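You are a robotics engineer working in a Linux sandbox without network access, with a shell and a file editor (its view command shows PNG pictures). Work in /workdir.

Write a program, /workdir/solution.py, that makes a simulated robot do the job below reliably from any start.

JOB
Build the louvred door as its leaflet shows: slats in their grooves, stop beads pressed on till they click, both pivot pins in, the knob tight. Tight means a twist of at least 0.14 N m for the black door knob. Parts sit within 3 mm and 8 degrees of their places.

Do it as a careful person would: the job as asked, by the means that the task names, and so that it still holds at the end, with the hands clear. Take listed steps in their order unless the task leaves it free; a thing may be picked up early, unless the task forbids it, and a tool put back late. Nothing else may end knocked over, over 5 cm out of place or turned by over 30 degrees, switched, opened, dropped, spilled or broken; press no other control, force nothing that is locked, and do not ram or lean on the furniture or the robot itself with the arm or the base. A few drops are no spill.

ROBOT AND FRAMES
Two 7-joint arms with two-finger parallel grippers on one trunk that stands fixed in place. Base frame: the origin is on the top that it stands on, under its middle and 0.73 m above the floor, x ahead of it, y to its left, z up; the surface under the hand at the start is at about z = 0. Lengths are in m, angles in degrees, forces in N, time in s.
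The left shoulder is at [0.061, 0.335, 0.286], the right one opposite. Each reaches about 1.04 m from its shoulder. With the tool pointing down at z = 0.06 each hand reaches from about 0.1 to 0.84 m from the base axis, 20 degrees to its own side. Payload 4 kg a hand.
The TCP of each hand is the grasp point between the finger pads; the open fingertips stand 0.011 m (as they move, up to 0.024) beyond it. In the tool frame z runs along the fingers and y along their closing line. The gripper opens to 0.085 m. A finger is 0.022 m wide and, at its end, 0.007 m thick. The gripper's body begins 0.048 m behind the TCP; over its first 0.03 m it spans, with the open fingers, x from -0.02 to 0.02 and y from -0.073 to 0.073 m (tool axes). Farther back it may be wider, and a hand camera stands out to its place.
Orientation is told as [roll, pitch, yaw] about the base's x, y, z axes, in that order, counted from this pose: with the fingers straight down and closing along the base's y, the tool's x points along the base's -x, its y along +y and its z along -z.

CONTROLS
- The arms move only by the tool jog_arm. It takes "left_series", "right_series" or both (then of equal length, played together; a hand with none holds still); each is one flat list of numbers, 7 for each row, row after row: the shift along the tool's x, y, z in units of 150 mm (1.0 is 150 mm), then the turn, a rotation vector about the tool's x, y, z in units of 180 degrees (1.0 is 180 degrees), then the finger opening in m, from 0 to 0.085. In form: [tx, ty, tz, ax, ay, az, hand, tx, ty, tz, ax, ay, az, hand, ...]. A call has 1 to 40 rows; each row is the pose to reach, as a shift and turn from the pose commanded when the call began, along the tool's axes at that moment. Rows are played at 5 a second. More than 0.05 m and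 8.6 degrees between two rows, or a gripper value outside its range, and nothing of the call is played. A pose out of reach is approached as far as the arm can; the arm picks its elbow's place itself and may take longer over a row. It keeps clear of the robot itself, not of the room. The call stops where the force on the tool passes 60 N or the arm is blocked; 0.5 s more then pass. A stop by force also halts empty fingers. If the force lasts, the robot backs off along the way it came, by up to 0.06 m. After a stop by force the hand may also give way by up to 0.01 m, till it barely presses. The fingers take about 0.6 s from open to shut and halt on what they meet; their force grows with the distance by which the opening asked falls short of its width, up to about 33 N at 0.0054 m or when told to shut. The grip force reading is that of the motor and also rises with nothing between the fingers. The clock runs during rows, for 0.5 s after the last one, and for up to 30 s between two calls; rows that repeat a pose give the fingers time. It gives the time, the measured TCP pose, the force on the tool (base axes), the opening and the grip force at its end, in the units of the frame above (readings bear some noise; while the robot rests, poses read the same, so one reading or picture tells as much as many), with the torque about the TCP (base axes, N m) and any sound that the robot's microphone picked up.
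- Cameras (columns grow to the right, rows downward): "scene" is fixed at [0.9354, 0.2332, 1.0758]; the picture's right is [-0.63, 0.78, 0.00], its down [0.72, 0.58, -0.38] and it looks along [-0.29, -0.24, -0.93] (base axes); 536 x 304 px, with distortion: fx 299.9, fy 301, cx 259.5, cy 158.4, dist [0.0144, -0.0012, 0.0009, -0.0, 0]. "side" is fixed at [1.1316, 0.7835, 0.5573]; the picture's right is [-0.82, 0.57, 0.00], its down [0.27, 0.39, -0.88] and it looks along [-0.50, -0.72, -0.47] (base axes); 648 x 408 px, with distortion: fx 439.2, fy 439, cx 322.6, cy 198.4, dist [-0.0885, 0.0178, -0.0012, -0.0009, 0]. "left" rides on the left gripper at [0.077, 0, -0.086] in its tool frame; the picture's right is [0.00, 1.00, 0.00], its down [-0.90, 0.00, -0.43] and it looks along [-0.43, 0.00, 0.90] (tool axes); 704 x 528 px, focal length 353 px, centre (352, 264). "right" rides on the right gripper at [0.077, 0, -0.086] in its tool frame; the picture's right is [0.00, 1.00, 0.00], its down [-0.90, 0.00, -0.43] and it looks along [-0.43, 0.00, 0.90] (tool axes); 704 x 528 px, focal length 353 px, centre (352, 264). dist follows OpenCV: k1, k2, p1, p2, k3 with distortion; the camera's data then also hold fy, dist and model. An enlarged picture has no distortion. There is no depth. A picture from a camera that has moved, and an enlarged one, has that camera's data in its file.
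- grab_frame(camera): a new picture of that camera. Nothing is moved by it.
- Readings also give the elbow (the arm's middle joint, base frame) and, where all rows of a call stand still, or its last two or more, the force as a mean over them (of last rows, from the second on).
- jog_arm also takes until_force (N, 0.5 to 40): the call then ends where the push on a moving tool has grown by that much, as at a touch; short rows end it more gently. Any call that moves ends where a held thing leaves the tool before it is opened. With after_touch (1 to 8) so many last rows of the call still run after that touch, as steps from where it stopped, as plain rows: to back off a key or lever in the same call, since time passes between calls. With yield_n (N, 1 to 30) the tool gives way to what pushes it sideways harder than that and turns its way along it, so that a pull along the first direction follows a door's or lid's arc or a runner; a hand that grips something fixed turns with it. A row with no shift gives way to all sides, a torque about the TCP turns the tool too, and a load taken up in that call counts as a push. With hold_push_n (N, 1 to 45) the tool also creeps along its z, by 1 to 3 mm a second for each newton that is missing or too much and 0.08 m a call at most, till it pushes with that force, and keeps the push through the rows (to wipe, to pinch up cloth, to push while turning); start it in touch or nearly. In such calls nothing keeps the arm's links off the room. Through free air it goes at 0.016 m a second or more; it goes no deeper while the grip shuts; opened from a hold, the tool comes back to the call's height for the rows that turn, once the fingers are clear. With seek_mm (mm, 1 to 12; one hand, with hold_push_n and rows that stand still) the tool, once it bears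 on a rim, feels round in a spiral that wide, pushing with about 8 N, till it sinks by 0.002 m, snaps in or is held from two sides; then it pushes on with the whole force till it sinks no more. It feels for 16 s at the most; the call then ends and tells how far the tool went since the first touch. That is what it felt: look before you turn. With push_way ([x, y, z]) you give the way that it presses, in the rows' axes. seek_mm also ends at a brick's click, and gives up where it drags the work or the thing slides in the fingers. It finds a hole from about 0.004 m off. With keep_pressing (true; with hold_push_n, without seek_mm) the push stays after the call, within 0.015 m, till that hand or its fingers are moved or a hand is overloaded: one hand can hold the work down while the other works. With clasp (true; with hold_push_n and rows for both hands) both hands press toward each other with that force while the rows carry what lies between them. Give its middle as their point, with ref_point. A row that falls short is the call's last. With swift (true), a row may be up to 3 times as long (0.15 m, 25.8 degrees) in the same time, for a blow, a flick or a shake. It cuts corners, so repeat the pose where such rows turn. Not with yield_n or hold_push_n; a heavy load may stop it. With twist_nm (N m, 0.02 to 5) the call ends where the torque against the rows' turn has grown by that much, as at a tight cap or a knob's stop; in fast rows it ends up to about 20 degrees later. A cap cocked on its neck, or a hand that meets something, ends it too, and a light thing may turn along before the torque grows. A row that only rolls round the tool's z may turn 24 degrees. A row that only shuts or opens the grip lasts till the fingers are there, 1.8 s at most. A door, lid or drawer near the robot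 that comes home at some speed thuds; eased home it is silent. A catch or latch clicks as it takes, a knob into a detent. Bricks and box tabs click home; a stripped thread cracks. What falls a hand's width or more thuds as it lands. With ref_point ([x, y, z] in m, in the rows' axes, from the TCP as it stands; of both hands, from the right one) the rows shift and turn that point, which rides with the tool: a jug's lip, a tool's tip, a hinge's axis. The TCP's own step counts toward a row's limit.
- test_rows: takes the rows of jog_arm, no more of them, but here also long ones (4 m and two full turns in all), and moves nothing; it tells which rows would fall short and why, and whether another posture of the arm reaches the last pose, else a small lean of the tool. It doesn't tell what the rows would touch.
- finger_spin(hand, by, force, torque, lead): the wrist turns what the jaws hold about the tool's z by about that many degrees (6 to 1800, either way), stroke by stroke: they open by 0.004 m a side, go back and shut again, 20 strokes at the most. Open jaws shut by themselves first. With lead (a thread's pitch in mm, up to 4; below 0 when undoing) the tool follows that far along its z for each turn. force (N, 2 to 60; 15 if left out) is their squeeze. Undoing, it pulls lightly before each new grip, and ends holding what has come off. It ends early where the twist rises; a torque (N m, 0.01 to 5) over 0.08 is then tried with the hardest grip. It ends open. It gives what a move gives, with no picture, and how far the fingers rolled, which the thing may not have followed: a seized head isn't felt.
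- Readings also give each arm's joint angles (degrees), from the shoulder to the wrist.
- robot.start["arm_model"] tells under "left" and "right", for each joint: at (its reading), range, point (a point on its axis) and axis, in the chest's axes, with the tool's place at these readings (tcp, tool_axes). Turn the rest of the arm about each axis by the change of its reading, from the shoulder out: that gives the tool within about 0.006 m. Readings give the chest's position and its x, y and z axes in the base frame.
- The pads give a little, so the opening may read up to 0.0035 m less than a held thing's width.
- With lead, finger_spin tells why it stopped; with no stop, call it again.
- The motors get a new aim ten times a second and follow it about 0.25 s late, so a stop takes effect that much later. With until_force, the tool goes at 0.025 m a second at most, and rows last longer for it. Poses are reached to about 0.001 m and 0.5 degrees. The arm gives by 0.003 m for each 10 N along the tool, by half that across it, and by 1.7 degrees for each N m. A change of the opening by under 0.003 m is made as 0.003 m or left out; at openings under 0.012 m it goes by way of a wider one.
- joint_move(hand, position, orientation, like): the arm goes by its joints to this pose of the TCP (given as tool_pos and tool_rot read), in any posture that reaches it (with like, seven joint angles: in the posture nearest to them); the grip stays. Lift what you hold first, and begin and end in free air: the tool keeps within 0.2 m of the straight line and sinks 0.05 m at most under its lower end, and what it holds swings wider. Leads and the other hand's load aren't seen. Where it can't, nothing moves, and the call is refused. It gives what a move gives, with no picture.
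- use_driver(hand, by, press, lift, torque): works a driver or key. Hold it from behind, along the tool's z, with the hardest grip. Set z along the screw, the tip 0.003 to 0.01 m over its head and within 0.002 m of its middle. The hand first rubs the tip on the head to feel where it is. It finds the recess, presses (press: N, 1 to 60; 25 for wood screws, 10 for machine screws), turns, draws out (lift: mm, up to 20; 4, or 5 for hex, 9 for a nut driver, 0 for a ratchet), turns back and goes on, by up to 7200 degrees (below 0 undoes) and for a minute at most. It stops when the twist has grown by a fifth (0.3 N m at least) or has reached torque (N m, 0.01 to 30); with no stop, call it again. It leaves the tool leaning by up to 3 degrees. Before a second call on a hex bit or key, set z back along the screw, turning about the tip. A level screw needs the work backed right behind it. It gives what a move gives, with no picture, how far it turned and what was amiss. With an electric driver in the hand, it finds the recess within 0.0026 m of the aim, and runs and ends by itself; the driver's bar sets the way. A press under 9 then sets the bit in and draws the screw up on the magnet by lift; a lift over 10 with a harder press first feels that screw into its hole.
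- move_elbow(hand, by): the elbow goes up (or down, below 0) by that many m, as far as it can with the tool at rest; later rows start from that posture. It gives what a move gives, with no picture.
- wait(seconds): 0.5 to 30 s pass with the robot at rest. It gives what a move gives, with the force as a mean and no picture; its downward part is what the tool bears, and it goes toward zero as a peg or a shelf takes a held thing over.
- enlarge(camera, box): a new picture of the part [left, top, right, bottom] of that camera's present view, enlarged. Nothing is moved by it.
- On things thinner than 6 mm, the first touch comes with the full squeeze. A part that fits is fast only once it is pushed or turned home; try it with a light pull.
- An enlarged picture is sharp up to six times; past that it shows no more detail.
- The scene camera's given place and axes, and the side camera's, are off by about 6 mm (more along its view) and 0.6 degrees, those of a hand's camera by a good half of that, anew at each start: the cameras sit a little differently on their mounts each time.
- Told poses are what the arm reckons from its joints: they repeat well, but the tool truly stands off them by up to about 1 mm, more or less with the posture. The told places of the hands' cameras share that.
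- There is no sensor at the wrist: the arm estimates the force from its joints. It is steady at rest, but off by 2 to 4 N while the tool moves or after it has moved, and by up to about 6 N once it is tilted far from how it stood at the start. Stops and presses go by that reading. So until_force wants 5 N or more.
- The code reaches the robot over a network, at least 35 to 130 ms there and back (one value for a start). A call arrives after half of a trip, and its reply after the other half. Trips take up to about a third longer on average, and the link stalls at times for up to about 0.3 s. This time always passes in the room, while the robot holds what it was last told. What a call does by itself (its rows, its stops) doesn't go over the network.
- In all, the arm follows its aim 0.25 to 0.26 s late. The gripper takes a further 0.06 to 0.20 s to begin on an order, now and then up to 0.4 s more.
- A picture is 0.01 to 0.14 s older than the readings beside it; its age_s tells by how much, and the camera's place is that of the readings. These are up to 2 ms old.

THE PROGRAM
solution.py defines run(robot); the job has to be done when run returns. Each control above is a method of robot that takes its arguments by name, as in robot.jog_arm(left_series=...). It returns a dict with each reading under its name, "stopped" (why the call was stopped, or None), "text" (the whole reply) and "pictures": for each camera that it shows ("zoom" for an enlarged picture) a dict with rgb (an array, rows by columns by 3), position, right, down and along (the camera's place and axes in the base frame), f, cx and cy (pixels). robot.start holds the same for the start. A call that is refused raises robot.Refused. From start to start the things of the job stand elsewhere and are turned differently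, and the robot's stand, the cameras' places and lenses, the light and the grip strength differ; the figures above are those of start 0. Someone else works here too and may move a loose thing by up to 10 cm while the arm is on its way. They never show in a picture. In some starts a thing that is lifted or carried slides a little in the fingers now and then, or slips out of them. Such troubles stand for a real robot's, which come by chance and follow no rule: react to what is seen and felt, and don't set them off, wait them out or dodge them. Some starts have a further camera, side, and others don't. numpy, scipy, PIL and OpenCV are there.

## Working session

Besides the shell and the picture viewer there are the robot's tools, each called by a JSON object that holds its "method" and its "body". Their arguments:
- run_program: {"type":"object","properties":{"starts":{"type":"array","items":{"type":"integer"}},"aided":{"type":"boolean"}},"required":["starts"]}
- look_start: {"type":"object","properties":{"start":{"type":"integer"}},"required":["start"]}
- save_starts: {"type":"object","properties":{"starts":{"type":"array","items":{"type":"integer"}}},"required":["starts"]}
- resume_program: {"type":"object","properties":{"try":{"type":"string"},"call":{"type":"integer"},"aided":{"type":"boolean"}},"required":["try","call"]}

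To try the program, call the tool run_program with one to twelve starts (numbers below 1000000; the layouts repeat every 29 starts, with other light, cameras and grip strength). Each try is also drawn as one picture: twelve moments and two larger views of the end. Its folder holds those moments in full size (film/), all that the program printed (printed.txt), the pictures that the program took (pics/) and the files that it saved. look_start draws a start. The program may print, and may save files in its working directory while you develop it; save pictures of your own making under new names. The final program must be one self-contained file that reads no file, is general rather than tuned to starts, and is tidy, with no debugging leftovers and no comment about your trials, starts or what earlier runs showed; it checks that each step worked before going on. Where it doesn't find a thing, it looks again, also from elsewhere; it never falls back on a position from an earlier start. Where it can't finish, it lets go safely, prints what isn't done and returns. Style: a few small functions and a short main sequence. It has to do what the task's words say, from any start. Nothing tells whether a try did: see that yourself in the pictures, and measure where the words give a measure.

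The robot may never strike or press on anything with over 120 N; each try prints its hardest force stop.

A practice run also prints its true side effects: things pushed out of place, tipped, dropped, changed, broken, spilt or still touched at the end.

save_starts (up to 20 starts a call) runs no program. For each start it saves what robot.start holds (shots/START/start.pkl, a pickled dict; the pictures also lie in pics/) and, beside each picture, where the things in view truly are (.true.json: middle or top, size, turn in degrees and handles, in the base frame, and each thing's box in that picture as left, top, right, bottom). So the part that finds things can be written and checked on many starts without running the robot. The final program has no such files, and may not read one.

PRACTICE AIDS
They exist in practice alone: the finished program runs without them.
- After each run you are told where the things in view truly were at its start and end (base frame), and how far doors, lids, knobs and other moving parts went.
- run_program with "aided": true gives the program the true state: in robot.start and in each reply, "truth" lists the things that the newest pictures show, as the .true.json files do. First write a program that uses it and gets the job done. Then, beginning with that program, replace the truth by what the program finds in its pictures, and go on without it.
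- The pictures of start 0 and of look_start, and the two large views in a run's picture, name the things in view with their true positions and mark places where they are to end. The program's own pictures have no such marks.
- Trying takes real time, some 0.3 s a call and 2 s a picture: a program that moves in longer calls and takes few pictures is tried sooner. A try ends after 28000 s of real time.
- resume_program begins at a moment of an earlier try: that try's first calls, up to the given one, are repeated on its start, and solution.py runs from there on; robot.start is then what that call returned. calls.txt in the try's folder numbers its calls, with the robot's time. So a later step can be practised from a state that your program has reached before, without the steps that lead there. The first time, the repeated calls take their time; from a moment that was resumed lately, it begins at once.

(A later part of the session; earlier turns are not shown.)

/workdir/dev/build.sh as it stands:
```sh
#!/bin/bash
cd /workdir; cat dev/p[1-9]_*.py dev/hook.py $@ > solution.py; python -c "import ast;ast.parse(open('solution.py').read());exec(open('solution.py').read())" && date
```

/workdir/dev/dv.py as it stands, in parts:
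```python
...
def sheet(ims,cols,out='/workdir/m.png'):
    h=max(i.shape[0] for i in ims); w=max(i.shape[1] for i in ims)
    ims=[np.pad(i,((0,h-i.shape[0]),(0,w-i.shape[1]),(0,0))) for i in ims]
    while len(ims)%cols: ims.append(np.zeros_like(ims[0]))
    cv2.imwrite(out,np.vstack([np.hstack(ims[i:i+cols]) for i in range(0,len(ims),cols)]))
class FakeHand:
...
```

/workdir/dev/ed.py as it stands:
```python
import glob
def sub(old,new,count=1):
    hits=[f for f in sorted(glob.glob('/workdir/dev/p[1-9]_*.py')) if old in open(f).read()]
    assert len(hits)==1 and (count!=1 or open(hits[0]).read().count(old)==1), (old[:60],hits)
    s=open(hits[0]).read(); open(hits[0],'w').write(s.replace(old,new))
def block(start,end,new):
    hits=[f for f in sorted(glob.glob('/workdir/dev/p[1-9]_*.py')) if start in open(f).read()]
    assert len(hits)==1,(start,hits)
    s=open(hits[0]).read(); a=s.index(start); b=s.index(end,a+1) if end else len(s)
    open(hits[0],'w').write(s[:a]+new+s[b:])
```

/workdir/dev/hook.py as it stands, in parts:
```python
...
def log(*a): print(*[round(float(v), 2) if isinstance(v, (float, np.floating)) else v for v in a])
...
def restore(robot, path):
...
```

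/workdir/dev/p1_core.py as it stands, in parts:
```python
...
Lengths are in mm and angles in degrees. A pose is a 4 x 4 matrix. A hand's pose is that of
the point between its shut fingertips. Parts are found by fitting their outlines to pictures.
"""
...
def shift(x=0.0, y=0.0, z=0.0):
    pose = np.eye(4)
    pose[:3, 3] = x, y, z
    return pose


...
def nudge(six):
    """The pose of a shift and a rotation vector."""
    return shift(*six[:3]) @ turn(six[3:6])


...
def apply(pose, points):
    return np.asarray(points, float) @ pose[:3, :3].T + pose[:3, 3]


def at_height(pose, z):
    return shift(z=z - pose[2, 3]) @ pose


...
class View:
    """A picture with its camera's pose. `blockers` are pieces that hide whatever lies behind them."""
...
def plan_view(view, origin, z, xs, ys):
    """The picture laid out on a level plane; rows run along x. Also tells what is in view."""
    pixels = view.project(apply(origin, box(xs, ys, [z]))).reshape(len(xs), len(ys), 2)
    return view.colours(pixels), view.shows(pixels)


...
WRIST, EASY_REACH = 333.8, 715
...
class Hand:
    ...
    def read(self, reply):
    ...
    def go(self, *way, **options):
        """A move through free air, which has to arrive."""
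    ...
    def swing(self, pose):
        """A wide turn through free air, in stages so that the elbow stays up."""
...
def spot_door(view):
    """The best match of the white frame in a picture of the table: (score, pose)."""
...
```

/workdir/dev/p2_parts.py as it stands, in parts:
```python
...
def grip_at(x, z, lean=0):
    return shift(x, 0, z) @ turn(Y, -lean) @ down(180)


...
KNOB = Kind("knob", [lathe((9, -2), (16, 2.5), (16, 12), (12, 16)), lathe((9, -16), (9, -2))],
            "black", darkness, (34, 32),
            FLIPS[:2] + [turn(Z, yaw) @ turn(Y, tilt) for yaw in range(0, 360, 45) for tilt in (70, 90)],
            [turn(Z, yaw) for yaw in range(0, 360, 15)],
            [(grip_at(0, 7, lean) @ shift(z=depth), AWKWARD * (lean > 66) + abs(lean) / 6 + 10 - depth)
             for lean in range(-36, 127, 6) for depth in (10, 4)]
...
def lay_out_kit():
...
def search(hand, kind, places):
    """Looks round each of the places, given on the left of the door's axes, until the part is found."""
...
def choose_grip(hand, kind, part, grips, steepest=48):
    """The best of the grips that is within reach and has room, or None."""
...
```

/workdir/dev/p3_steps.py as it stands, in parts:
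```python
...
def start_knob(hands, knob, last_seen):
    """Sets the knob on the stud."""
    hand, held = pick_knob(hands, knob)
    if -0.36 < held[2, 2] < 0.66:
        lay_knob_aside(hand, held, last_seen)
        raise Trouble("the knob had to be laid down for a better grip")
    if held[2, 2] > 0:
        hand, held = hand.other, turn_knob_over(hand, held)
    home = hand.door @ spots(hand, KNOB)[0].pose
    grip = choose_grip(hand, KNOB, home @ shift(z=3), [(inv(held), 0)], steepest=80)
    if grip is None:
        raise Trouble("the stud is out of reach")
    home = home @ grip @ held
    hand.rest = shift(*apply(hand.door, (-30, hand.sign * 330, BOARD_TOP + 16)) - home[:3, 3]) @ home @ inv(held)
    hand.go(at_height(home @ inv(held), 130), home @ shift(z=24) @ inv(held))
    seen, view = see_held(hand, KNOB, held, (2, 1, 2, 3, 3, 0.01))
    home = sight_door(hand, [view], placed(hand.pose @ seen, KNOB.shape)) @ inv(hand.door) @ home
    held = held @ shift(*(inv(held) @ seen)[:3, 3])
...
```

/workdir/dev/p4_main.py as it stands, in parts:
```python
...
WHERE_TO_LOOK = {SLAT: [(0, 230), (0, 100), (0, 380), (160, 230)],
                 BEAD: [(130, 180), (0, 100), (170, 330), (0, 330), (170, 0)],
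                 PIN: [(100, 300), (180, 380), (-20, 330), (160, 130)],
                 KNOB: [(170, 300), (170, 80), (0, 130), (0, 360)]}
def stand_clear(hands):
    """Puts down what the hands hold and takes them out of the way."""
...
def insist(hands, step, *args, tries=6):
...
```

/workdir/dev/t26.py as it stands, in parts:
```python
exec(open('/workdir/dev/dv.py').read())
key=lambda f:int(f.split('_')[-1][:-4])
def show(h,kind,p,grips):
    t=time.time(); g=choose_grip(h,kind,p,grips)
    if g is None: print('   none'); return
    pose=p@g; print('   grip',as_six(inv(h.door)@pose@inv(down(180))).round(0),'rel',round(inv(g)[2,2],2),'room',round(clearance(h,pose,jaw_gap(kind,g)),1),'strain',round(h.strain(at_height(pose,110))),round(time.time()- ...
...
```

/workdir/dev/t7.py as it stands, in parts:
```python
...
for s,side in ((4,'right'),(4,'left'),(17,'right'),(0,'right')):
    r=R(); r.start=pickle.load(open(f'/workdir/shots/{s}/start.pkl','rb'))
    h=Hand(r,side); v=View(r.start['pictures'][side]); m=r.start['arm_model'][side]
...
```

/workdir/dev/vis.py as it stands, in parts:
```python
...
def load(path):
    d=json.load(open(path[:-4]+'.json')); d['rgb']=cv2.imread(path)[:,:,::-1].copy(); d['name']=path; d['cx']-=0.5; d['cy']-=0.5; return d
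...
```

{"method": "run_program", "body": {"starts": [63,81,86,110,115,93,99,103]}}

```text
start 63: the program ran to its end; ended at 896 s after 447 calls; force stops 0; side effects: none; picture: runs/029_start63/film.png
truly, at the start (base frame, m): white louvre slat middle [0.555, -0.296, 0.028], turned 180.0 degrees; white louvre slat middle [0.555, -0.326, 0.028], turned 180.0 degrees; white louvre slat middle [0.555, -0.356, 0.028], turned 180.0 degrees; white louvre slat middle [0.555, -0.386, 0.028], turned 180.0 degrees; white louvre slat middle [0.555, -0.416, 0.028], turned 180.0 degrees; white louvre slat middle [0.555, -0.446, 0.028], turned 180.0 degrees; white louvre slat middle [0.555, 0.216, 0.028], turned 180.0 degrees; white louvre slat middle [0.555, 0.246, 0.028], turned 180.0 degrees; white louvre slat middle [0.555, 0.276, 0.028], turned 180.0 degrees; white louvre slat middle [0.555, 0.306, 0.028], turned 180.0 degrees; white louvre slat middle [0.555, 0.336, 0.028], turned 180.0 degrees; white louvre slat middle [0.555, 0.366, 0.028], turned 180.0 degrees; pivot pin middle [0.691, -0.374, 0.029], turned 0.0 degrees; pivot pin middle [0.691, 0.294, 0.029], turned 180.0 degrees; green stop bead middle [0.765, -0.36, 0.025], turned 90.0 degrees; green stop bead middle [0.765, -0.165, 0.025], turned 90.0 degrees
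truly, at the end (base frame, m): white louvre slat middle [0.585, -0.196, 0.043], turned 90.0 degrees; white louvre slat middle [0.584, -0.172, 0.043], turned 90.0 degrees; white louvre slat middle [0.585, -0.148, 0.043], turned 90.0 degrees; white louvre slat middle [0.585, -0.124, 0.043], turned 90.0 degrees; white louvre slat middle [0.585, -0.1, 0.043], turned 90.0 degrees; white louvre slat middle [0.585, -0.076, 0.043], turned 90.0 degrees; white louvre slat middle [0.586, -0.004, 0.043], turned 90.0 degrees; white louvre slat middle [0.586, 0.02, 0.043], turned 90.0 degrees; white louvre slat middle [0.586, 0.044, 0.043], turned 90.0 degrees; white louvre slat middle [0.586, 0.068, 0.043], turned 90.0 degrees; white louvre slat middle [0.586, 0.092, 0.043], turned 90.0 degrees; white louvre slat middle [0.586, 0.116, 0.043], turned 90.0 degrees; pivot pin middle [0.675, -0.248, 0.043], turned -11.0 degrees; pivot pin middle [0.676, 0.167, 0.043], turned -168.0 degrees; green stop bead middle [0.668, -0.136, 0.066], turned 90.0 degrees; green stop bead middle [0.502, -0.136, 0.066], turned 90.0 degrees
The door is built.

start 81: the program ran to its end; ended at 1298 s after 622 calls; force stops 0; side effects: none; picture: runs/029_start81/film.png
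truly, at the start (base frame, m): white louvre slat middle [0.555, -0.146, 0.028], turned 180.0 degrees; white louvre slat middle [0.555, -0.176, 0.028], turned 180.0 degrees; white louvre slat middle [0.555, -0.206, 0.028], turned 180.0 degrees; white louvre slat middle [0.555, -0.236, 0.028], turned 180.0 degrees; white louvre slat middle [0.555, -0.266, 0.028], turned 180.0 degrees; white louvre slat middle [0.555, -0.296, 0.028], turned 180.0 degrees; white louvre slat middle [0.555, 0.366, 0.028], turned 180.0 degrees; white louvre slat middle [0.555, 0.396, 0.028], turned 180.0 degrees; white louvre slat middle [0.555, 0.426, 0.028], turned 180.0 degrees; white louvre slat middle [0.555, 0.456, 0.028], turned 180.0 degrees; white louvre slat middle [0.555, 0.486, 0.028], turned 180.0 degrees; white louvre slat middle [0.555, 0.516, 0.028], turned 180.0 degrees; pivot pin middle [0.691, -0.224, 0.029], turned 0.0 degrees; pivot pin middle [0.691, 0.444, 0.029], turned 180.0 degrees; green stop bead middle [0.765, -0.21, 0.025], turned 90.0 degrees; green stop bead middle [0.765, -0.015, 0.025], turned 90.0 degrees
truly, at the end (base frame, m): white louvre slat middle [0.586, -0.047, 0.043], turned 90.0 degrees; white louvre slat middle [0.586, -0.023, 0.043], turned 90.0 degrees; white louvre slat middle [0.586, 0.001, 0.043], turned 90.0 degrees; white louvre slat middle [0.585, 0.025, 0.043], turned 90.0 degrees; white louvre slat middle [0.586, 0.049, 0.043], turned 90.0 degrees; white louvre slat middle [0.586, 0.073, 0.043], turned 90.0 degrees; white louvre slat middle [0.586, 0.145, 0.043], turned 90.0 degrees; white louvre slat middle [0.586, 0.169, 0.043], turned 90.0 degrees; white louvre slat middle [0.586, 0.193, 0.043], turned 90.0 degrees; white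 louvre slat middle [0.585, 0.217, 0.043], turned 90.0 degrees; white louvre slat middle [0.585, 0.241, 0.043], turned 90.0 degrees; white louvre slat middle [0.586, 0.265, 0.043], turned 90.0 degrees; pivot pin middle [0.677, -0.098, 0.043], turned -12.0 degrees; pivot pin middle [0.676, 0.317, 0.043], turned -168.0 degrees; green stop bead middle [0.669, 0.014, 0.066], turned 90.0 degrees; green stop bead middle [0.503, 0.013, 0.066], turned 90.0 degrees
The door is built.

start 86: the program ran to its end; ended at 1279 s after 630 calls; force stops 0; side effects: none; picture: runs/029_start86/film.png
truly, at the start (base frame, m): white louvre slat middle [0.505, -0.246, 0.028], turned 180.0 degrees; white louvre slat middle [0.505, -0.276, 0.028], turned 180.0 degrees; white louvre slat middle [0.505, -0.306, 0.028], turned 180.0 degrees; white louvre slat middle [0.505, -0.336, 0.028], turned 180.0 degrees; white louvre slat middle [0.505, -0.366, 0.028], turned 180.0 degrees; white louvre slat middle [0.505, -0.396, 0.028], turned 180.0 degrees; white louvre slat middle [0.505, 0.266, 0.028], turned 180.0 degrees; white louvre slat middle [0.505, 0.296, 0.028], turned 180.0 degrees; white louvre slat middle [0.505, 0.326, 0.028], turned 180.0 degrees; white louvre slat middle [0.505, 0.356, 0.028], turned 180.0 degrees; white louvre slat middle [0.505, 0.386, 0.028], turned 180.0 degrees; white louvre slat middle [0.505, 0.416, 0.028], turned 180.0 degrees; pivot pin middle [0.641, -0.324, 0.029], turned 0.0 degrees; pivot pin middle [0.641, 0.344, 0.029], turned 180.0 degrees; green stop bead middle [0.715, -0.31, 0.025], turned 90.0 degrees; green stop bead middle [0.715, -0.115, 0.025], turned 90.0 degrees
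truly, at the end (base frame, m): white louvre slat middle [0.536, -0.147, 0.043], turned 90.0 degrees; white louvre slat middle [0.536, -0.123, 0.043], turned 90.0 degrees; white louvre slat middle [0.536, -0.099, 0.043], turned 90.0 degrees; white louvre slat middle [0.536, -0.075, 0.043], turned 90.0 degrees; white louvre slat middle [0.536, -0.051, 0.043], turned 90.0 degrees; white louvre slat middle [0.536, -0.027, 0.043], turned 90.0 degrees; white louvre slat middle [0.536, 0.045, 0.043], turned 90.0 degrees; white louvre slat middle [0.536, 0.069, 0.043], turned 90.0 degrees; white louvre slat middle [0.536, 0.093, 0.043], turned 90.0 degrees; white louvre slat middle [0.536, 0.117, 0.043], turned 90.0 degrees; white louvre slat middle [0.537, 0.141, 0.043], turned 90.0 degrees; white louvre slat middle [0.536, 0.165, 0.043], turned 90.0 degrees; pivot pin middle [0.627, -0.199, 0.043], turned -11.0 degrees; pivot pin middle [0.627, 0.217, 0.043], turned -168.0 degrees; green stop bead middle [0.619, -0.087, 0.066], turned 90.0 degrees; green stop bead middle [0.453, -0.087, 0.066], turned 90.0 degrees
The door is built.

start 110: the program ran to its end; ended at 939 s after 453 calls; force stops 0; side effects: none; picture: runs/029_start110/film.png
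truly, at the start (base frame, m): white louvre slat middle [0.555, -0.146, 0.028], turned 180.0 degrees; white louvre slat middle [0.555, -0.176, 0.028], turned 180.0 degrees; white louvre slat middle [0.555, -0.206, 0.028], turned 180.0 degrees; white louvre slat middle [0.555, -0.236, 0.028], turned 180.0 degrees; white louvre slat middle [0.555, -0.266, 0.028], turned 180.0 degrees; white louvre slat middle [0.555, -0.296, 0.028], turned 180.0 degrees; white louvre slat middle [0.555, 0.366, 0.028], turned 180.0 degrees; white louvre slat middle [0.555, 0.396, 0.028], turned 180.0 degrees; white louvre slat middle [0.555, 0.426, 0.028], turned 180.0 degrees; white louvre slat middle [0.555, 0.456, 0.028], turned 180.0 degrees; white louvre slat middle [0.555, 0.486, 0.028], turned 180.0 degrees; white louvre slat middle [0.555, 0.516, 0.028], turned 180.0 degrees; pivot pin middle [0.691, -0.224, 0.029], turned 0.0 degrees; pivot pin middle [0.691, 0.444, 0.029], turned 180.0 degrees; green stop bead middle [0.765, -0.21, 0.025], turned 90.0 degrees; green stop bead middle [0.765, -0.015, 0.025], turned 90.0 degrees
truly, at the end (base frame, m): white louvre slat middle [0.586, -0.046, 0.043], turned 90.0 degrees; white louvre slat middle [0.585, -0.022, 0.043], turned 90.0 degrees; white louvre slat middle [0.585, 0.002, 0.043], turned 90.0 degrees; white louvre slat middle [0.585, 0.026, 0.043], turned 90.0 degrees; white louvre slat middle [0.585, 0.05, 0.043], turned 90.0 degrees; white louvre slat middle [0.586, 0.074, 0.043], turned 90.0 degrees; white louvre slat middle [0.585, 0.146, 0.043], turned 90.0 degrees; white louvre slat middle [0.585, 0.17, 0.043], turned 90.0 degrees; white louvre slat middle [0.585, 0.194, 0.043], turned 90.0 degrees; white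 louvre slat middle [0.585, 0.218, 0.043], turned 90.0 degrees; white louvre slat middle [0.585, 0.242, 0.043], turned 90.0 degrees; white louvre slat middle [0.585, 0.266, 0.043], turned 90.0 degrees; pivot pin middle [0.676, -0.098, 0.043], turned -12.0 degrees; pivot pin middle [0.675, 0.318, 0.043], turned -169.0 degrees; green stop bead middle [0.668, 0.014, 0.066], turned 90.0 degrees; green stop bead middle [0.502, 0.014, 0.066], turned 90.0 degrees
The door is built.

start 115: the program ran to its end; ended at 1044 s after 487 calls; force stops 0; side effects: none; picture: runs/029_start115/film.png
truly, at the start (base frame, m): white louvre slat middle [0.505, -0.246, 0.028], turned 180.0 degrees; white louvre slat middle [0.505, -0.276, 0.028], turned 180.0 degrees; white louvre slat middle [0.505, -0.306, 0.028], turned 180.0 degrees; white louvre slat middle [0.505, -0.336, 0.028], turned 180.0 degrees; white louvre slat middle [0.505, -0.366, 0.028], turned 180.0 degrees; white louvre slat middle [0.505, -0.396, 0.028], turned 180.0 degrees; white louvre slat middle [0.505, 0.266, 0.028], turned 180.0 degrees; white louvre slat middle [0.505, 0.296, 0.028], turned 180.0 degrees; white louvre slat middle [0.505, 0.326, 0.028], turned 180.0 degrees; white louvre slat middle [0.505, 0.356, 0.028], turned 180.0 degrees; white louvre slat middle [0.505, 0.386, 0.028], turned 180.0 degrees; white louvre slat middle [0.505, 0.416, 0.028], turned 180.0 degrees; pivot pin middle [0.641, -0.324, 0.029], turned 0.0 degrees; pivot pin middle [0.641, 0.344, 0.029], turned 180.0 degrees; green stop bead middle [0.715, -0.31, 0.025], turned 90.0 degrees; green stop bead middle [0.715, -0.115, 0.025], turned 90.0 degrees
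truly, at the end (base frame, m): white louvre slat middle [0.535, -0.147, 0.043], turned 90.0 degrees; white louvre slat middle [0.535, -0.122, 0.043], turned 90.0 degrees; white louvre slat middle [0.534, -0.098, 0.043], turned 90.0 degrees; white louvre slat middle [0.535, -0.074, 0.043], turned 90.0 degrees; white louvre slat middle [0.535, -0.05, 0.043], turned 90.0 degrees; white louvre slat middle [0.535, -0.026, 0.043], turned 90.0 degrees; white louvre slat middle [0.535, 0.046, 0.043], turned 90.0 degrees; white louvre slat middle [0.536, 0.07, 0.043], turned 90.0 degrees; white louvre slat middle [0.535, 0.094, 0.043], turned 90.0 degrees; white louvre slat middle [0.535, 0.118, 0.043], turned 90.0 degrees; white louvre slat middle [0.535, 0.142, 0.043], turned 90.0 degrees; white louvre slat middle [0.534, 0.166, 0.043], turned 90.0 degrees; pivot pin middle [0.626, -0.198, 0.043], turned -11.0 degrees; pivot pin middle [0.625, 0.218, 0.043], turned -168.0 degrees; green stop bead middle [0.618, -0.086, 0.066], turned 90.0 degrees; green stop bead middle [0.452, -0.086, 0.066], turned 90.0 degrees
The door is built.

start 93: the program ran to its end; ended at 1305 s after 632 calls; force stops 0; side effects: none; picture: runs/029_start93/film.png
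truly, at the start (base frame, m): white louvre slat middle [0.605, -0.296, 0.028], turned -178.0 degrees; white louvre slat middle [0.605, -0.326, 0.028], turned -178.0 degrees; white louvre slat middle [0.605, -0.356, 0.028], turned -178.0 degrees; white louvre slat middle [0.605, -0.386, 0.028], turned -178.0 degrees; white louvre slat middle [0.605, -0.416, 0.028], turned -178.0 degrees; white louvre slat middle [0.605, -0.446, 0.028], turned -178.0 degrees; white louvre slat middle [0.605, 0.216, 0.028], turned -178.0 degrees; white louvre slat middle [0.605, 0.246, 0.028], turned -178.0 degrees; white louvre slat middle [0.605, 0.276, 0.028], turned -178.0 degrees; white louvre slat middle [0.605, 0.306, 0.028], turned -178.0 degrees; white louvre slat middle [0.605, 0.336, 0.028], turned -178.0 degrees; white louvre slat middle [0.605, 0.366, 0.028], turned -178.0 degrees; pivot pin middle [0.741, -0.374, 0.029], turned 0.0 degrees; pivot pin middle [0.741, 0.294, 0.029], turned 180.0 degrees; green stop bead middle [0.815, -0.36, 0.025], turned 90.0 degrees; green stop bead middle [0.815, -0.165, 0.025], turned 90.0 degrees
truly, at the end (base frame, m): white louvre slat middle [0.635, -0.199, 0.043], turned 90.0 degrees; white louvre slat middle [0.635, -0.175, 0.043], turned 90.0 degrees; white louvre slat middle [0.635, -0.151, 0.043], turned 90.0 degrees; white louvre slat middle [0.636, -0.127, 0.043], turned 90.0 degrees; white louvre slat middle [0.635, -0.103, 0.043], turned 90.0 degrees; white louvre slat middle [0.635, -0.079, 0.043], turned 90.0 degrees; white louvre slat middle [0.637, -0.007, 0.043], turned 90.0 degrees; white louvre slat middle [0.637, 0.017, 0.043], turned 90.0 degrees; white louvre slat middle [0.637, 0.041, 0.043], turned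 90.0 degrees; white louvre slat middle [0.636, 0.065, 0.043], turned 90.0 degrees; white louvre slat middle [0.637, 0.089, 0.043], turned 90.0 degrees; white louvre slat middle [0.637, 0.113, 0.043], turned 90.0 degrees; pivot pin middle [0.725, -0.251, 0.043], turned -12.0 degrees; pivot pin middle [0.728, 0.166, 0.043], turned -168.0 degrees; green stop bead middle [0.718, -0.139, 0.066], turned 90.0 degrees; green stop bead middle [0.552, -0.138, 0.066], turned 90.0 degrees
The door is built.

start 99: the program ran to its end; ended at 1091 s after 505 calls; force stops 0; side effects: none; picture: runs/029_start99/film.png
truly, at the start (base frame, m): white louvre slat middle [0.605, -0.246, 0.028], turned -178.0 degrees; white louvre slat middle [0.605, -0.276, 0.028], turned -178.0 degrees; white louvre slat middle [0.605, -0.306, 0.028], turned -178.0 degrees; white louvre slat middle [0.605, -0.336, 0.028], turned -178.0 degrees; white louvre slat middle [0.605, -0.366, 0.028], turned -178.0 degrees; white louvre slat middle [0.605, -0.396, 0.028], turned -178.0 degrees; white louvre slat middle [0.605, 0.266, 0.028], turned -178.0 degrees; white louvre slat middle [0.605, 0.296, 0.028], turned -178.0 degrees; white louvre slat middle [0.605, 0.326, 0.028], turned -178.0 degrees; white louvre slat middle [0.605, 0.356, 0.028], turned -178.0 degrees; white louvre slat middle [0.605, 0.386, 0.028], turned -178.0 degrees; white louvre slat middle [0.605, 0.416, 0.028], turned -178.0 degrees; pivot pin middle [0.741, -0.324, 0.029], turned 0.0 degrees; pivot pin middle [0.741, 0.344, 0.029], turned 180.0 degrees; green stop bead middle [0.815, -0.31, 0.025], turned 90.0 degrees; green stop bead middle [0.815, -0.115, 0.025], turned 90.0 degrees
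truly, at the end (base frame, m): white louvre slat middle [0.635, -0.146, 0.043], turned 90.0 degrees; white louvre slat middle [0.635, -0.122, 0.043], turned 90.0 degrees; white louvre slat middle [0.635, -0.098, 0.043], turned 90.0 degrees; white louvre slat middle [0.636, -0.074, 0.043], turned 90.0 degrees; white louvre slat middle [0.635, -0.05, 0.043], turned 90.0 degrees; white louvre slat middle [0.636, -0.026, 0.043], turned 90.0 degrees; white louvre slat middle [0.636, 0.046, 0.043], turned 90.0 degrees; white louvre slat middle [0.636, 0.07, 0.043], turned 90.0 degrees; white louvre slat middle [0.636, 0.094, 0.043], turned 90.0 degrees; white louvre slat middle [0.635, 0.118, 0.043], turned 90.0 degrees; white louvre slat middle [0.636, 0.142, 0.043], turned 90.0 degrees; white louvre slat middle [0.636, 0.166, 0.043], turned 90.0 degrees; pivot pin middle [0.725, -0.198, 0.043], turned -12.0 degrees; pivot pin middle [0.727, 0.217, 0.043], turned -168.0 degrees; green stop bead middle [0.718, -0.086, 0.066], turned 90.0 degrees; green stop bead middle [0.552, -0.086, 0.066], turned 90.0 degrees
The door is built.

start 103: the program ran to its end; ended at 895 s after 431 calls; force stops 0; side effects: none; picture: runs/029_start103/film.png
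truly, at the start (base frame, m): white louvre slat middle [0.605, -0.246, 0.028], turned -178.0 degrees; white louvre slat middle [0.605, -0.276, 0.028], turned -178.0 degrees; white louvre slat middle [0.605, -0.306, 0.028], turned -178.0 degrees; white louvre slat middle [0.605, -0.336, 0.028], turned -178.0 degrees; white louvre slat middle [0.605, -0.366, 0.028], turned -178.0 degrees; white louvre slat middle [0.605, -0.396, 0.028], turned -178.0 degrees; white louvre slat middle [0.605, 0.266, 0.028], turned -178.0 degrees; white louvre slat middle [0.605, 0.296, 0.028], turned -178.0 degrees; white louvre slat middle [0.605, 0.326, 0.028], turned -178.0 degrees; white louvre slat middle [0.605, 0.356, 0.028], turned -178.0 degrees; white louvre slat middle [0.605, 0.386, 0.028], turned -178.0 degrees; white louvre slat middle [0.605, 0.416, 0.028], turned -178.0 degrees; pivot pin middle [0.741, -0.324, 0.029], turned 0.0 degrees; pivot pin middle [0.741, 0.344, 0.029], turned 180.0 degrees; green stop bead middle [0.815, -0.31, 0.025], turned 90.0 degrees; green stop bead middle [0.815, -0.115, 0.025], turned 90.0 degrees
truly, at the end (base frame, m): white louvre slat middle [0.636, -0.147, 0.043], turned 90.0 degrees; white louvre slat middle [0.636, -0.123, 0.043], turned 90.0 degrees; white louvre slat middle [0.636, -0.099, 0.043], turned 90.0 degrees; white louvre slat middle [0.636, -0.075, 0.043], turned 90.0 degrees; white louvre slat middle [0.636, -0.051, 0.043], turned 90.0 degrees; white louvre slat middle [0.636, -0.027, 0.043], turned 90.0 degrees; white louvre slat middle [0.637, 0.045, 0.043], turned 90.0 degrees; white louvre slat middle [0.636, 0.069, 0.043], turned 90.0 degrees; white louvre slat middle [0.636, 0.093, 0.043], turned 90.0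 degrees; white louvre slat middle [0.637, 0.117, 0.043], turned 90.0 degrees; white louvre slat middle [0.637, 0.141, 0.043], turned 90.0 degrees; white louvre slat middle [0.636, 0.165, 0.043], turned 90.0 degrees; pivot pin middle [0.727, -0.198, 0.043], turned -10.0 degrees; pivot pin middle [0.727, 0.217, 0.043], turned -168.0 degrees; green stop bead middle [0.719, -0.087, 0.066], turned 90.0 degrees; green stop bead middle [0.553, -0.087, 0.066], turned 90.0 degrees
The door is built.
```

```bash
cd /workdir; cat > dev/tr.sh <<'EOF'
#!/bin/bash
# troubles of runs
for r in "$@"; do echo "# $r"; grep "trying again\|^search\|^Not fin\|^sought\|^regrip\|   ! " $r/log.txt | grep -v 'trying again.*left the tool\|hand was stopped' | sed -e 's/; trying again//; s/  */ /g; s/^search //; s/pivot //; s/stop bead/bead/; s/\[.stopped in row \([0-9]*\) ([a-z]* hand): \([^;]*\);.*/r\1 \2/; s/the force on the tool changed by as much as was asked/force/; s/\.\([0-9]\)[0-9] /.\1 /g' | cut -c1-110; done
EOF
chmod +x dev/tr.sh; dev/tr.sh runs/029_start{81,86,93,99,115}; grep -h "^pin \|^pushed" runs/029_start{63,93,115}/log.txt | sed 's/array//g; s/  */ /g' | awk '/^pin/{printf "%s/%s ",$2$3,$NF;next}{print}' | cut -c1-220
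```

```text
# runs/029_start81
a slat slid in the fingers
slat 0 230 [ -29.3 -284.7 29.3 0.1 -0.0 -0.19] 0.94
knob 170.0 80.0 [247.0 11.3 12.0 1.8 70.8 -3.59] 0.86
knob 247.0 11.3 [246.9 11.6 12.9 2.0 73.3 -2.39] 0.87
 ! left 649.9 ['heard: thud', 'stopped in row 3 (left hand): the held thing left the tool; the commanded pose 
knob 246.9 11.6 [362.3 9.0 11.9 2.6 63.2 6.19] 0.87
 ! left 732.0 ['heard: thud', 'stopped in row 5 (left hand): the held thing left the tool; the commanded pose 
knob 362.3 9.0 [454.3 105. 13.3 -38.5 65.6 45.96] 0.01
knob 170 80 [ -2.2 -123.4 74.7 32.6 78.5 -36.96] 0.13
knob 170 300 [-25.0 399.1 25.3 64.2 46.2 -90. ] 0.71
 ! left 892.1 r6 the held thing left the tool
knob -25.0 399.1 [-55.7 456.6 13.2 -61.5 53.9 99.31] 0.73
 ! left 969.2 ['heard: thud', 'stopped in row 3 (left hand): the held thing left the tool; the commanded pose 
knob -55.7 456.6 [ -9.3 504.5 15.7 -165.1 68.4 -1.63] 0.89
# runs/029_start86
knob 170.0 80.0 [241.2 -10.1 14.2 -0.4 85.6 0.34] 0.75
knob 241.2 10.1 [241.0 -9.9 14.7 1.1 84.9 -0.25] 0.71
the knob had to be laid down for a better grip
knob -30.0 330.0 [-33.9 332.2 27.1 -66.7 67.9 69.81] 0.72
 ! left 684.3 ['the left forearm leant on something, up to 93 N', 'stopped in row 11 (left hand): the arm was 
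 ! right 685.7 ['the left forearm leant on something, up to 24 N', 'stopped in row 2 (left hand): the arm was 
 ! right 686.4 ['the left forearm leant on something, up to 11 N'] [-0.2 -1.7 -1.3] [-8.6, 21.7, 3.0, 91.4, -1
 ! left 699.0 ['left hand out of reach, approached as far as the arm can: row 8 (row 8: joint 4 at its end (1 
 ! left 700.4 ['left hand out of reach, approached as far as the arm can: row 1 (row 1: joint 4 at its end (1 
 ! left 701.6 ['left hand out of reach, approached as far as the arm can: row 1 (row 1: joint 4 at its end (1 
 ! left 703.3 ['heard: thud'] [1.6 1.1 0.7] [50.1, 20.9, 36.0, 142.9, -8.5, -25.1, -11.7]
knob -33.9 332.2 [-64.1 394.4 25.0 -55.6 47.6 85.41] 0.65
 ! left 770.2 ['the left forearm leant on something, up to 35 N', 'stopped in row 11 (left hand): the arm was 
 ! right 771.2 ['the left forearm leant on something, up to 30 N'] [ 0. -0.1 -1.9] [-26.5, 20.4, -23.5, 80.0, 
 ! right 772.5 ['the left forearm leant on something, up to 25 N', 'stopped in row 2 (left hand): the arm was 
 ! right 773.3 ['the left forearm leant on something, up to 16 N'] [ 0.3 -0.8 -1.8] [-26.4, 20.4, -23.4, 80.0,
 ! left 784.2 ['left hand out of reach, approached as far as the arm can: row 8 (row 8: joint 4 at its end (1 
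 ! left 785.7 ['left hand out of reach, approached as far as the arm can: row 1 (row 1: joint 4 at its end (1 
 ! left 787.1 ['left hand out of reach, approached as far as the arm can: row 1 (row 1: joint 4 at its end (1 
knob -64.1 394.4 [ 0.2 301.4 22.7 35.2 69.7 -44.03] 0.61
the knob had to be laid down for a better grip
knob -30.0 330.0 [-32.3 331.8 24.9 -45.2 62.9 61.01] 0.71
 ! left 944.9 ['the left forearm leant on something, up to 31 N', 'stopped in row 11 (left hand): the arm was 
 ! left 959.6 ['left hand out of reach, approached as far as the arm can: row 8 (row 8: joint 4 at its end (1 
 ! left 960.4 ['left hand out of reach, approached as far as the arm can: row 1 (row 1: joint 4 at its end (1 
 ! left 961.2 ['left hand out of reach, approached as far as the arm can: row 1 (row 1: joint 4 at its end (1 
 ! left 962.7 ['heard: thud'] [1.8 1.6 0.2] [-30.5, 64.1, -93.1, 142.7, 116.0, 92.4, -116.7]
knob -32.3 331.8 [-76.4 224.4 27.2 165.0 -61.3 0.08] 0.48
# runs/029_start93
a slat slid in the fingers
slat 0 230 [-28.7 315.7 27.9 -0.4 0.0 -0.04] 0.96
 ! left 189.6 r5 the held thing left the tool
slat 0 230 [-35.1 380.8 34.5 -0.4 4.8 -4.61] 0.98
a slat slid in the fingers
slat 0 230 [-29.0 403.9 30.2 0.2 -0.7 -0.41] 0.93
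a slat slid in the fingers
slat 0 230 [ -28.5 -374.7 29.4 -0.2 -0.2 0.07] 0.9
knob 170.0 80.0 [ 53.9 158.5 62.5 82.7 79.8 -62.18] 0.14
knob 170 80 [ 106.3 -250.1 24.6 14.2 78.3 -18.75] 0.31
knob 170 300 [-31.4 223.2 48.6 70.5 53.8 -89.08] 0.07
knob 170 80 [ 57.2 158.5 65.7 73.6 47.9 -86.06] 0.08
knob 0 130 [ 53.2 -82.4 64.1 -116.0 10.0 130.22] 0.09
knob 0 360 [ -5.1 545.0 15.5 3.9 14.2 -75.65] 0.1
knob 170 300 [ 102.5 -252.6 27.6 -0.6 0.6 -50.19] 0.92
 ! left 923.7 r9 force
 ! left 941.8 ['the left tool went since the first touch: [0.0027, -0.0028, 0.0046]'] [-0.8 6.6 -5.1] [8.7, 66
sought [-4.7 2.8 5.8 -0.0 0.7 -0.47] [-0.8 6.6 -5.1]
knob -29.7 328.0 [ -28.3 -328.2 27.3 -0.5 4.9 -89.97] 0.92
 ! right 1092.2 ['the right tool went since the first touch: [-0.0012, 0.0, -0.0051]', 'stopped in row 3 (righ
# runs/029_start99
knob 170.0 80.0 [ 41.1 127.1 26.0 64.8 61.6 -74.74] 0.09
knob 170 80 [ 1.1 -185.5 33.8 -82.0 82.2 60.94] 0.15
knob 170 300 [-28.9 223.9 51.3 59.8 46.8 -99.24] 0.03
knob 170 80 [ 41.7 126.9 26.9 64.1 64.2 -72.38] 0.08
knob 0 130 [ -59.9 -78.4 47.2 94.1 3.1 -151.31] 0.12
knob 0 360 [ 22.7 550.4 11.9 -43.6 44.8 82.01] 0.12
knob 170 300 [ 98.5 -250.4 27.8 -0.4 0.6 35.53] 0.89
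knob -30.2 330.0 [ -29.2 -329.3 27.4 -2.3 -0.9 -89.99] 0.94
# runs/029_start115
knob 170.0 80.0 [240.6 -10.3 15.3 -7.1 83.2 -5.09] 0.74
knob 240.6 10.3 [241.0 -9.4 14.7 0.4 85.4 -0.6 ] 0.84
the knob had to be laid down for a better grip
knob -30.0 330.0 [-33.8 332.4 26.6 -67.8 62.0 67.09] 0.83
 ! left 724.9 ['the left forearm leant on something, up to 49 N', 'stopped in row 7 (left hand): the arm was b
 ! left 726.2 ['the left forearm leant on something, up to 57 N', 'stopped in row 3 (left hand): the arm was b
the knob does not go on the stud
 ! left 741.0 ['left hand out of reach, approached as far as the arm can: row 8 (row 8: joint 4 at its end (1 
 ! left 741.9 ['left hand out of reach, approached as far as the arm can: row 1 (row 1: joint 4 at its end (1 
 ! left 742.7 ['left hand out of reach, approached as far as the arm can: row 1 (row 1: joint 4 at its end (1 
 ! left 744.7 ['heard: thud'] [ 1.5 -0.1 -0.4] [-36.4, 61.1, -93.3, 142.7, 114.5, 85.0, -114.0]
knob -33.8 332.4 [-39.5 267.6 24.3 -90.1 16.6 124.08] 0.83
 ! left 833.9 ['the left tool went since the first touch: [-0.0052, -0.0022, -0.0056]', 'stopped in row 3 (lef
[-10.32-0.75/0.69 [-10.50.01/0.6 [-10.34-0.77/0.71 [-10.42-0.29/0.56 pushed [([-15.57, -0.06, -6.2 ]), ([-15.48, -0.66, -5.8 ])] [([-0.6, -0.4, 0.9]), ([ 0.4, -1.3, 0.4])] [25.6, 25.6] None
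[-2.10.56/0.48 [-1.5-0.36/0.53 pushed [([-15.48, 0.51, -6. ]), ([-14.95, -0.08, -5.9 ])] [([ 1.5, -1.4, 0.9]), ([ 1.2, -0.5, -0.2])] [25.6, 25.6] None
[-0.61-0.68/0.73 [-0.520.36/0.48 [-9.65-0.43/0.71 [-11.89-0.43/0.51 [-9.63-0.46/0.77 [-9.18-0.45/0.53 pushed [([-15.52, -0.13, -5.6 ]), ([-15.87, -0.05, -6.1 ])] [([-0.4, -1.6, -1.1]), ([-0.3, -1.7, 0.8])] [25.6, 25.6] N
[-1.730.12/0.82 [-0.47-0.73/0.53 [-9.640.01/0.74 [-10.85-0.63/0.48 [-9.7-0.03/0.75 [-10.85-0.07/0.58 pushed [([-15.88, -0.1 , -5.8 ]), ([-15.81, -0.84, -6.2 ])] [([-0.4, 0.3, -0.8]), ([-0.4, 0.1, 0.2])] [25.5, 26.4] None
[-0.560.16/0.8 [-0.34-0.5/0.57 
```

```bash
cd /workdir; sed -n '/== fit_knob/,$p' runs/029_start81/log.txt | grep '^pick\|^grip\|^on\|^held' | sed 's/  */ /g' | cut -c1-90; cat > dev/t27.py <<'EOF'
exec(open('/workdir/dev/dv.py').read())
ims=[]
for s in (0,1,2,4,6,9,14,17,21,23,27,28):
    st=pickle.load(open(f'/workdir/shots/{s}/start.pkl','rb')); v=View(st['pictures']['scene']); sc,door=spot_door(v)
    xs,ys=np.arange(-480,260,3.),np.arange(-520,520,3.)
    rgb,seen=plan_view(v,door,0,xs,ys); im=np.clip(rgb,0,255).astype(np.uint8)[:,:,::-1].copy()
    for x in (-300,-200,-100): im[int((x+480)/3),::4]=(0,0,255)
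    cv2.putText(im,f'{s}: {door[0,3]:.0f},{door[1,3]:.0f}',(4,240),0,.5,(255,255,0)); ims.append(im)
sheet(ims,4)
EOF
python dev/t27.py
```

```text
pick knob [-0.88 -0.25 0.07 -0.26 0.06] 0.78
grip 31.1 [-0.18 0.44 0.04 -0.05 -0.08 0.27]
pick knob [-0.44 -0.37 -0.1 -0.02 0.3 ] 0.7
grip 31.5 [ 0.2 -0.38 0.08 0.04 0.12 0.02]
pick knob [ 1.21 0.66 0.38 1.17 -0.76] 0.82
grip 31.8 [ 0.3 0.15 -0.39 0.17 0.15 -0.04]
pick knob [ 0.46 -0.3 0.34 -1.35 -0.25] 0.9
grip 31.5 [ 0.2 0.2 0.22 -0.16 0.1 0.3 ]
pick knob [ 0.07 -0.16 -0.55 0.02 -0.08] 0.99
grip 16.8 [ 0.47 -0.14 -0.05 -0.22 0.1 -0.08]
held knob [ 2.64 0.02 -0.43 0.45 -0.61 -0. ] 0.85 31.8
on [ 0.98 -0.15 3.77 -0.12 -0.1 -0.19] [-3.7 -1.1 6.4]
```

View /workdir/m.png

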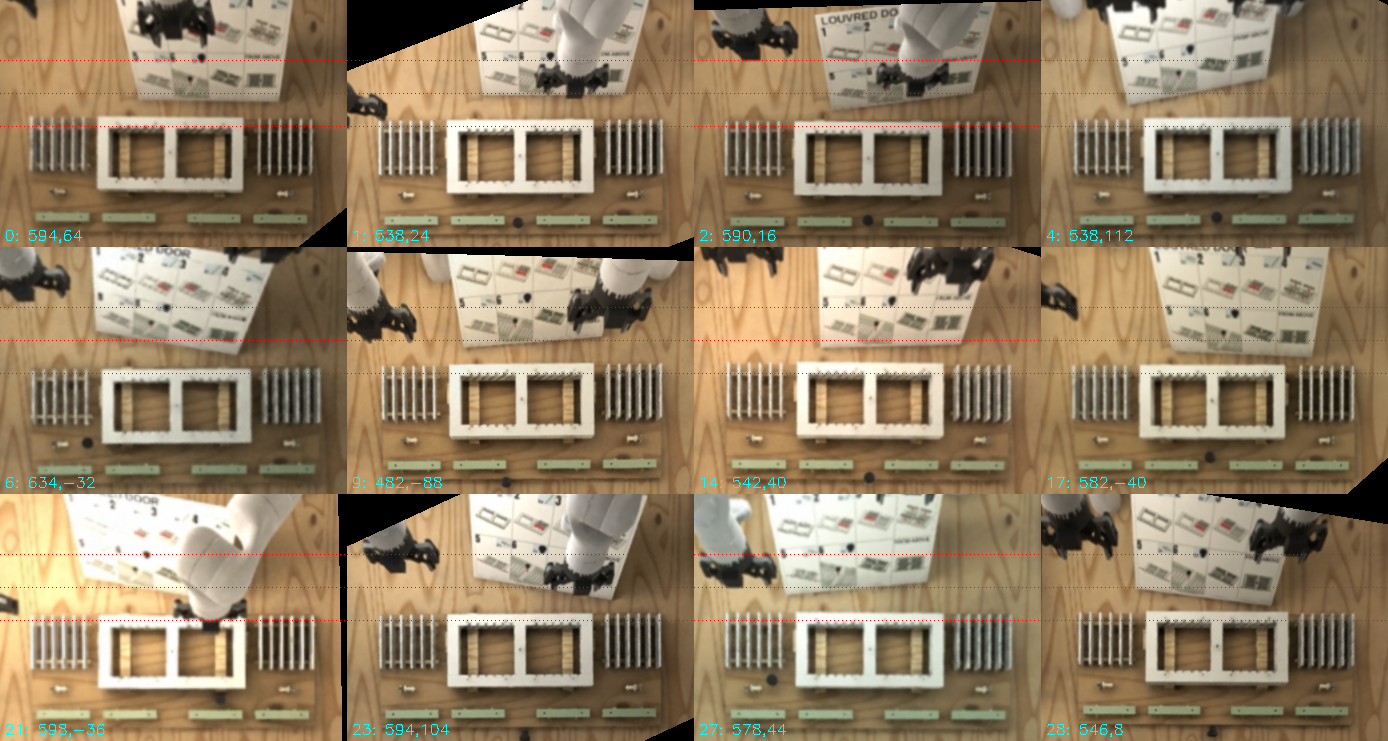

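```bash
cd /workdir; cat > /tmp/e7.py <<'EOF'
import sys; sys.path.insert(0,'/workdir/dev')
from ed import sub, block
sub('''AWKWARD * (lean > 66) + abs(lean) / 6 + 10 - depth)
             for lean in range(-36, 127, 6) for depth in (10, 4)]''','''AWKWARD * (lean > 66) + abs(lean) / 6 + cost)
             for lean in range(-36, 127, 6) for depth, cost in ((10, 0), (8, 5), (5, 25))]''')
sub('''        if tilt < steepest and pose[0, 0] > -0.7 and strain < 13:
            options.append((cost + tilt / 6 - 3 * pose[0, 0] + strain / 2, turned @ grip))
''','''        if tilt < steepest and pose[0, 0] > -0.7 and strain < 13 and clear_of_leaflet(hand, pose):
            across = max(0, hand.sign * pose[1, 2])
            options.append((cost + tilt / 6 - 3 * pose[0, 0] + 6 * across + strain / 2, turned @ grip))
''')
sub('''def jaw_gap(''','''def clear_of_leaflet(hand, pose):
    """The leaflet's stand slopes up from the jig toward the robot; the wrist has to stay off it."""
    x, _, z = apply(inv(hand.door) @ pose, -WRIST * Z)
    return x + z / 2 > -35


def jaw_gap(''')
sub('''    hand.go(at_height(home @ inv(held), 130), home @ shift(z=24) @ inv(held))
''','''    hand.swing(at_height(home @ inv(held), 130))
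    hand.go(home @ shift(z=24) @ inv(held))
''')
sub('''    rounds = [(near, [(x, abs(y))]), (far, [(170, 80)])] + [(hand, WHERE_TO_LOOK[KNOB]) for hand in (near, far)]
    for hand, places in rounds:
        knob = search(hand, KNOB, places)
''','''    for place, hand in [((x, abs(y)), near), *product(WHERE_TO_LOOK[KNOB], (far, near))]:
        knob = search(hand, KNOB, [place])
''')
sub("KNOB: [(170, 300), (170, 80), (0, 130), (0, 360)]}","KNOB: [(160, 200), (170, 40), (0, 360), (0, 130), (330, 130), (200, 400)]}")
EOF
python /tmp/e7.py; cat > dev/t28.py <<'EOF'
exec(open('/workdir/dev/t26.py').read().split('for s in (81')[0])
for xd,y0 in ((485,-90),(535,10),(585,110),(635,-40),(635,60)):
  for side in ('left','right'):
    h=FakeHand(dict(door=shift(xd,y0),side=side,filled=[s.in_door and s.kind is not KNOB for s in lay_out_kit()]))
    out=[]
    for lean in (0,-24,24,36,48,66):
        held=inv(grip_at(0,7,lean)@shift(z=10)); home=h.door@h.kit[0].pose
        g=choose_grip(h,KNOB,home@shift(z=3),[(inv(held),0)],steepest=80)
        out.append(None if g is None else apply(inv(h.door)@home@g,-WRIST*Z).round().astype(int).tolist())
    print(xd,y0,side,out)
h=FakeHand(dict(door=shift(585,110),side='left',filled=[s.in_door and s.kind is not KNOB for s in lay_out_kit()]))
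for six in ([246.9,11.6,12.9,2.0,73.3,-2.39],[241,-10,14.7,1.1,84.9,0],[-33.9,332.2,27.1,-66.7,67.9,69.81],[201.75,64.3,25.17,-40.06,58.64,49.2],[-55.7,456.6,13.2,-61.5,53.9,99.31]): show(h,KNOB,h.door@nudge(six),KNOB.grips)
EOF
python dev/t28.py
```

```text
485 -90 left [[0, 0, 407], [132, 0, 379], [-132, 0, 379], None, None, [0, 296, 215]]
485 -90 right [[0, 0, 407], [132, 0, 379], [-132, 0, 379], None, None, [0, -296, 215]]
535 10 left [[0, 0, 407], [132, 0, 379], [-132, 0, 379], None, None, [0, 296, 215]]
535 10 right [[0, 0, 407], [132, 0, 379], [-132, 0, 379], None, None, [0, -296, 215]]
585 110 left [[0, 0, 407], [132, 0, 379], [-132, 0, 379], None, None, [0, 296, 215]]
585 110 right [[0, 0, 407], [34, -127, 379], [-132, 0, 379], None, None, [0, -296, 215]]
635 -40 left [[0, 0, 407], [34, 127, 379], [-132, 0, 379], None, None, [0, 296, 215]]
635 -40 right [[0, 0, 407], [34, -127, 379], [-132, 0, 379], None, None, [0, -296, 215]]
635 60 left [[0, 0, 407], [34, 127, 379], [-132, 0, 379], None, None, [0, 296, 215]]
635 60 right [[0, 0, 407], [34, -127, 379], [-132, 0, 379], None, None, [0, -296, 215]]
   grip [257.  11.   8.  -0. -23.  -3.] rel 0.1 room 3.2 strain 0 0.2 s
   grip [251. -10.   8.   1. -23.  -1.] rel 0.31 room 3.3 strain 0 0.2 s
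   grip [-34. 336.  20. -17.  17.  88.] rel -0.41 room 3.9 strain 0 0.2 s
   grip [205.  70.  23.  -3.  -6.  60.] rel -0.31 room 0.6 strain 9 0.6 s
   grip [-57. 463.   8.  -7.  -2. 105.] rel -0.41 room 4.2 strain 0 0.4 s
```

```bash
cd /workdir; sed -i 's/AWKWARD \* (lean > 66) + abs(lean) \/ 6 + cost/AWKWARD * (lean > 66) + abs(lean) \/ 3 + cost/' dev/p2_parts.py; sed -i 's/home @ shift(z=3), \[(inv(held), 0)\]/home @ shift(z=7), [(inv(held), 0)]/' dev/p3_steps.py; sed -i 's/shift(z=3)/shift(z=7)/' dev/t28.py; python dev/t28.py | tail -9; grep -n "KEEP pins\|== fit_knob" runs/029_start{86,81,115}/log.txt | head; for s in 81 86 115; do t=$(grep "== fit_knob" runs/029_start$s/log.txt | head -1 | awk '{print $NF}'); grep " $t s" runs/029_start$s/calls.txt; done
```

```text
635 -40 left [[0, 0, 407], [66, 114, 379], [-132, 0, 379], [-190, 0, 345], [-170, 170, 300], [-77, 286, 215]]
635 -40 right [[0, 0, 407], [93, -93, 379], [-132, 0, 379], [-190, 0, 345], [-170, -170, 300], [-77, -286, 215]]
635 60 left [[0, 0, 407], [93, 93, 379], [-132, 0, 379], [-190, 0, 345], [-170, 170, 300], [-77, 286, 215]]
635 60 right [[0, 0, 407], [66, -114, 379], [-132, 0, 379], [-190, 0, 345], [-170, -170, 300], [-77, -286, 215]]
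   grip [257.  11.   8.  -0. -23.  -3.] rel 0.1 room 3.2 strain 0 0.1 s
   grip [251. -10.   8.   1. -23.  -1.] rel 0.31 room 3.3 strain 0 0.2 s
   grip [-34. 336.  20. -17.  17.  88.] rel -0.41 room 3.9 strain 0 0.3 s
   grip [205.  70.  23.  -3.  -6.  60.] rel -0.31 room 0.6 strain 9 0.6 s
   grip [-57. 463.   8.  -7.  -2. 105.] rel -0.41 room 4.2 strain 0 0.5 s
runs/029_start86/log.txt:216:KEEP pins 539.3
runs/029_start86/log.txt:217:== fit_knob ['', ''] 539.3
runs/029_start86/log.txt:242:== fit_knob ['', ''] 620.3
runs/029_start86/log.txt:269:== fit_knob ['', ''] 703.3
runs/029_start86/log.txt:298:== fit_knob ['', ''] 788.7
runs/029_start86/log.txt:323:== fit_knob ['', ''] 877.7
runs/029_start86/log.txt:348:== fit_knob ['', ''] 962.7
runs/029_start81/log.txt:232:KEEP pins 597.1
runs/029_start81/log.txt:233:== fit_knob ['', ''] 597.1
runs/029_start81/log.txt:250:== fit_knob ['', ''] 660.6
386 597.1 s jog_arm
357 539.3 s jog_arm
352 564.0 s jog_arm
```

```bash
cd /workdir; cat > dev/run_k.py <<'EOF'


def _run(robot):
    import glob
    hands = None
    for f in glob.glob('/workdir/runs/029_*/log.txt'):
        t = [float(l.split()[-1]) for l in open(f) if l.startswith('KEEP pins')]
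        if t and abs(t[0] - robot.start['time']) < 0.3: hands = restore(robot, f[:-7] + 'pins.pkl')
    try:
        insist(hands, fit_knob, hands, hands[0].door @ shift(200, 10), tries=8)
        print('The door is built.')
    except Trouble as t: print('Not fin', t)
    stand_clear(hands)
EOF
dev/build.sh dev/run_k.py
```

```text
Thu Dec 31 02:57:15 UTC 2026
```

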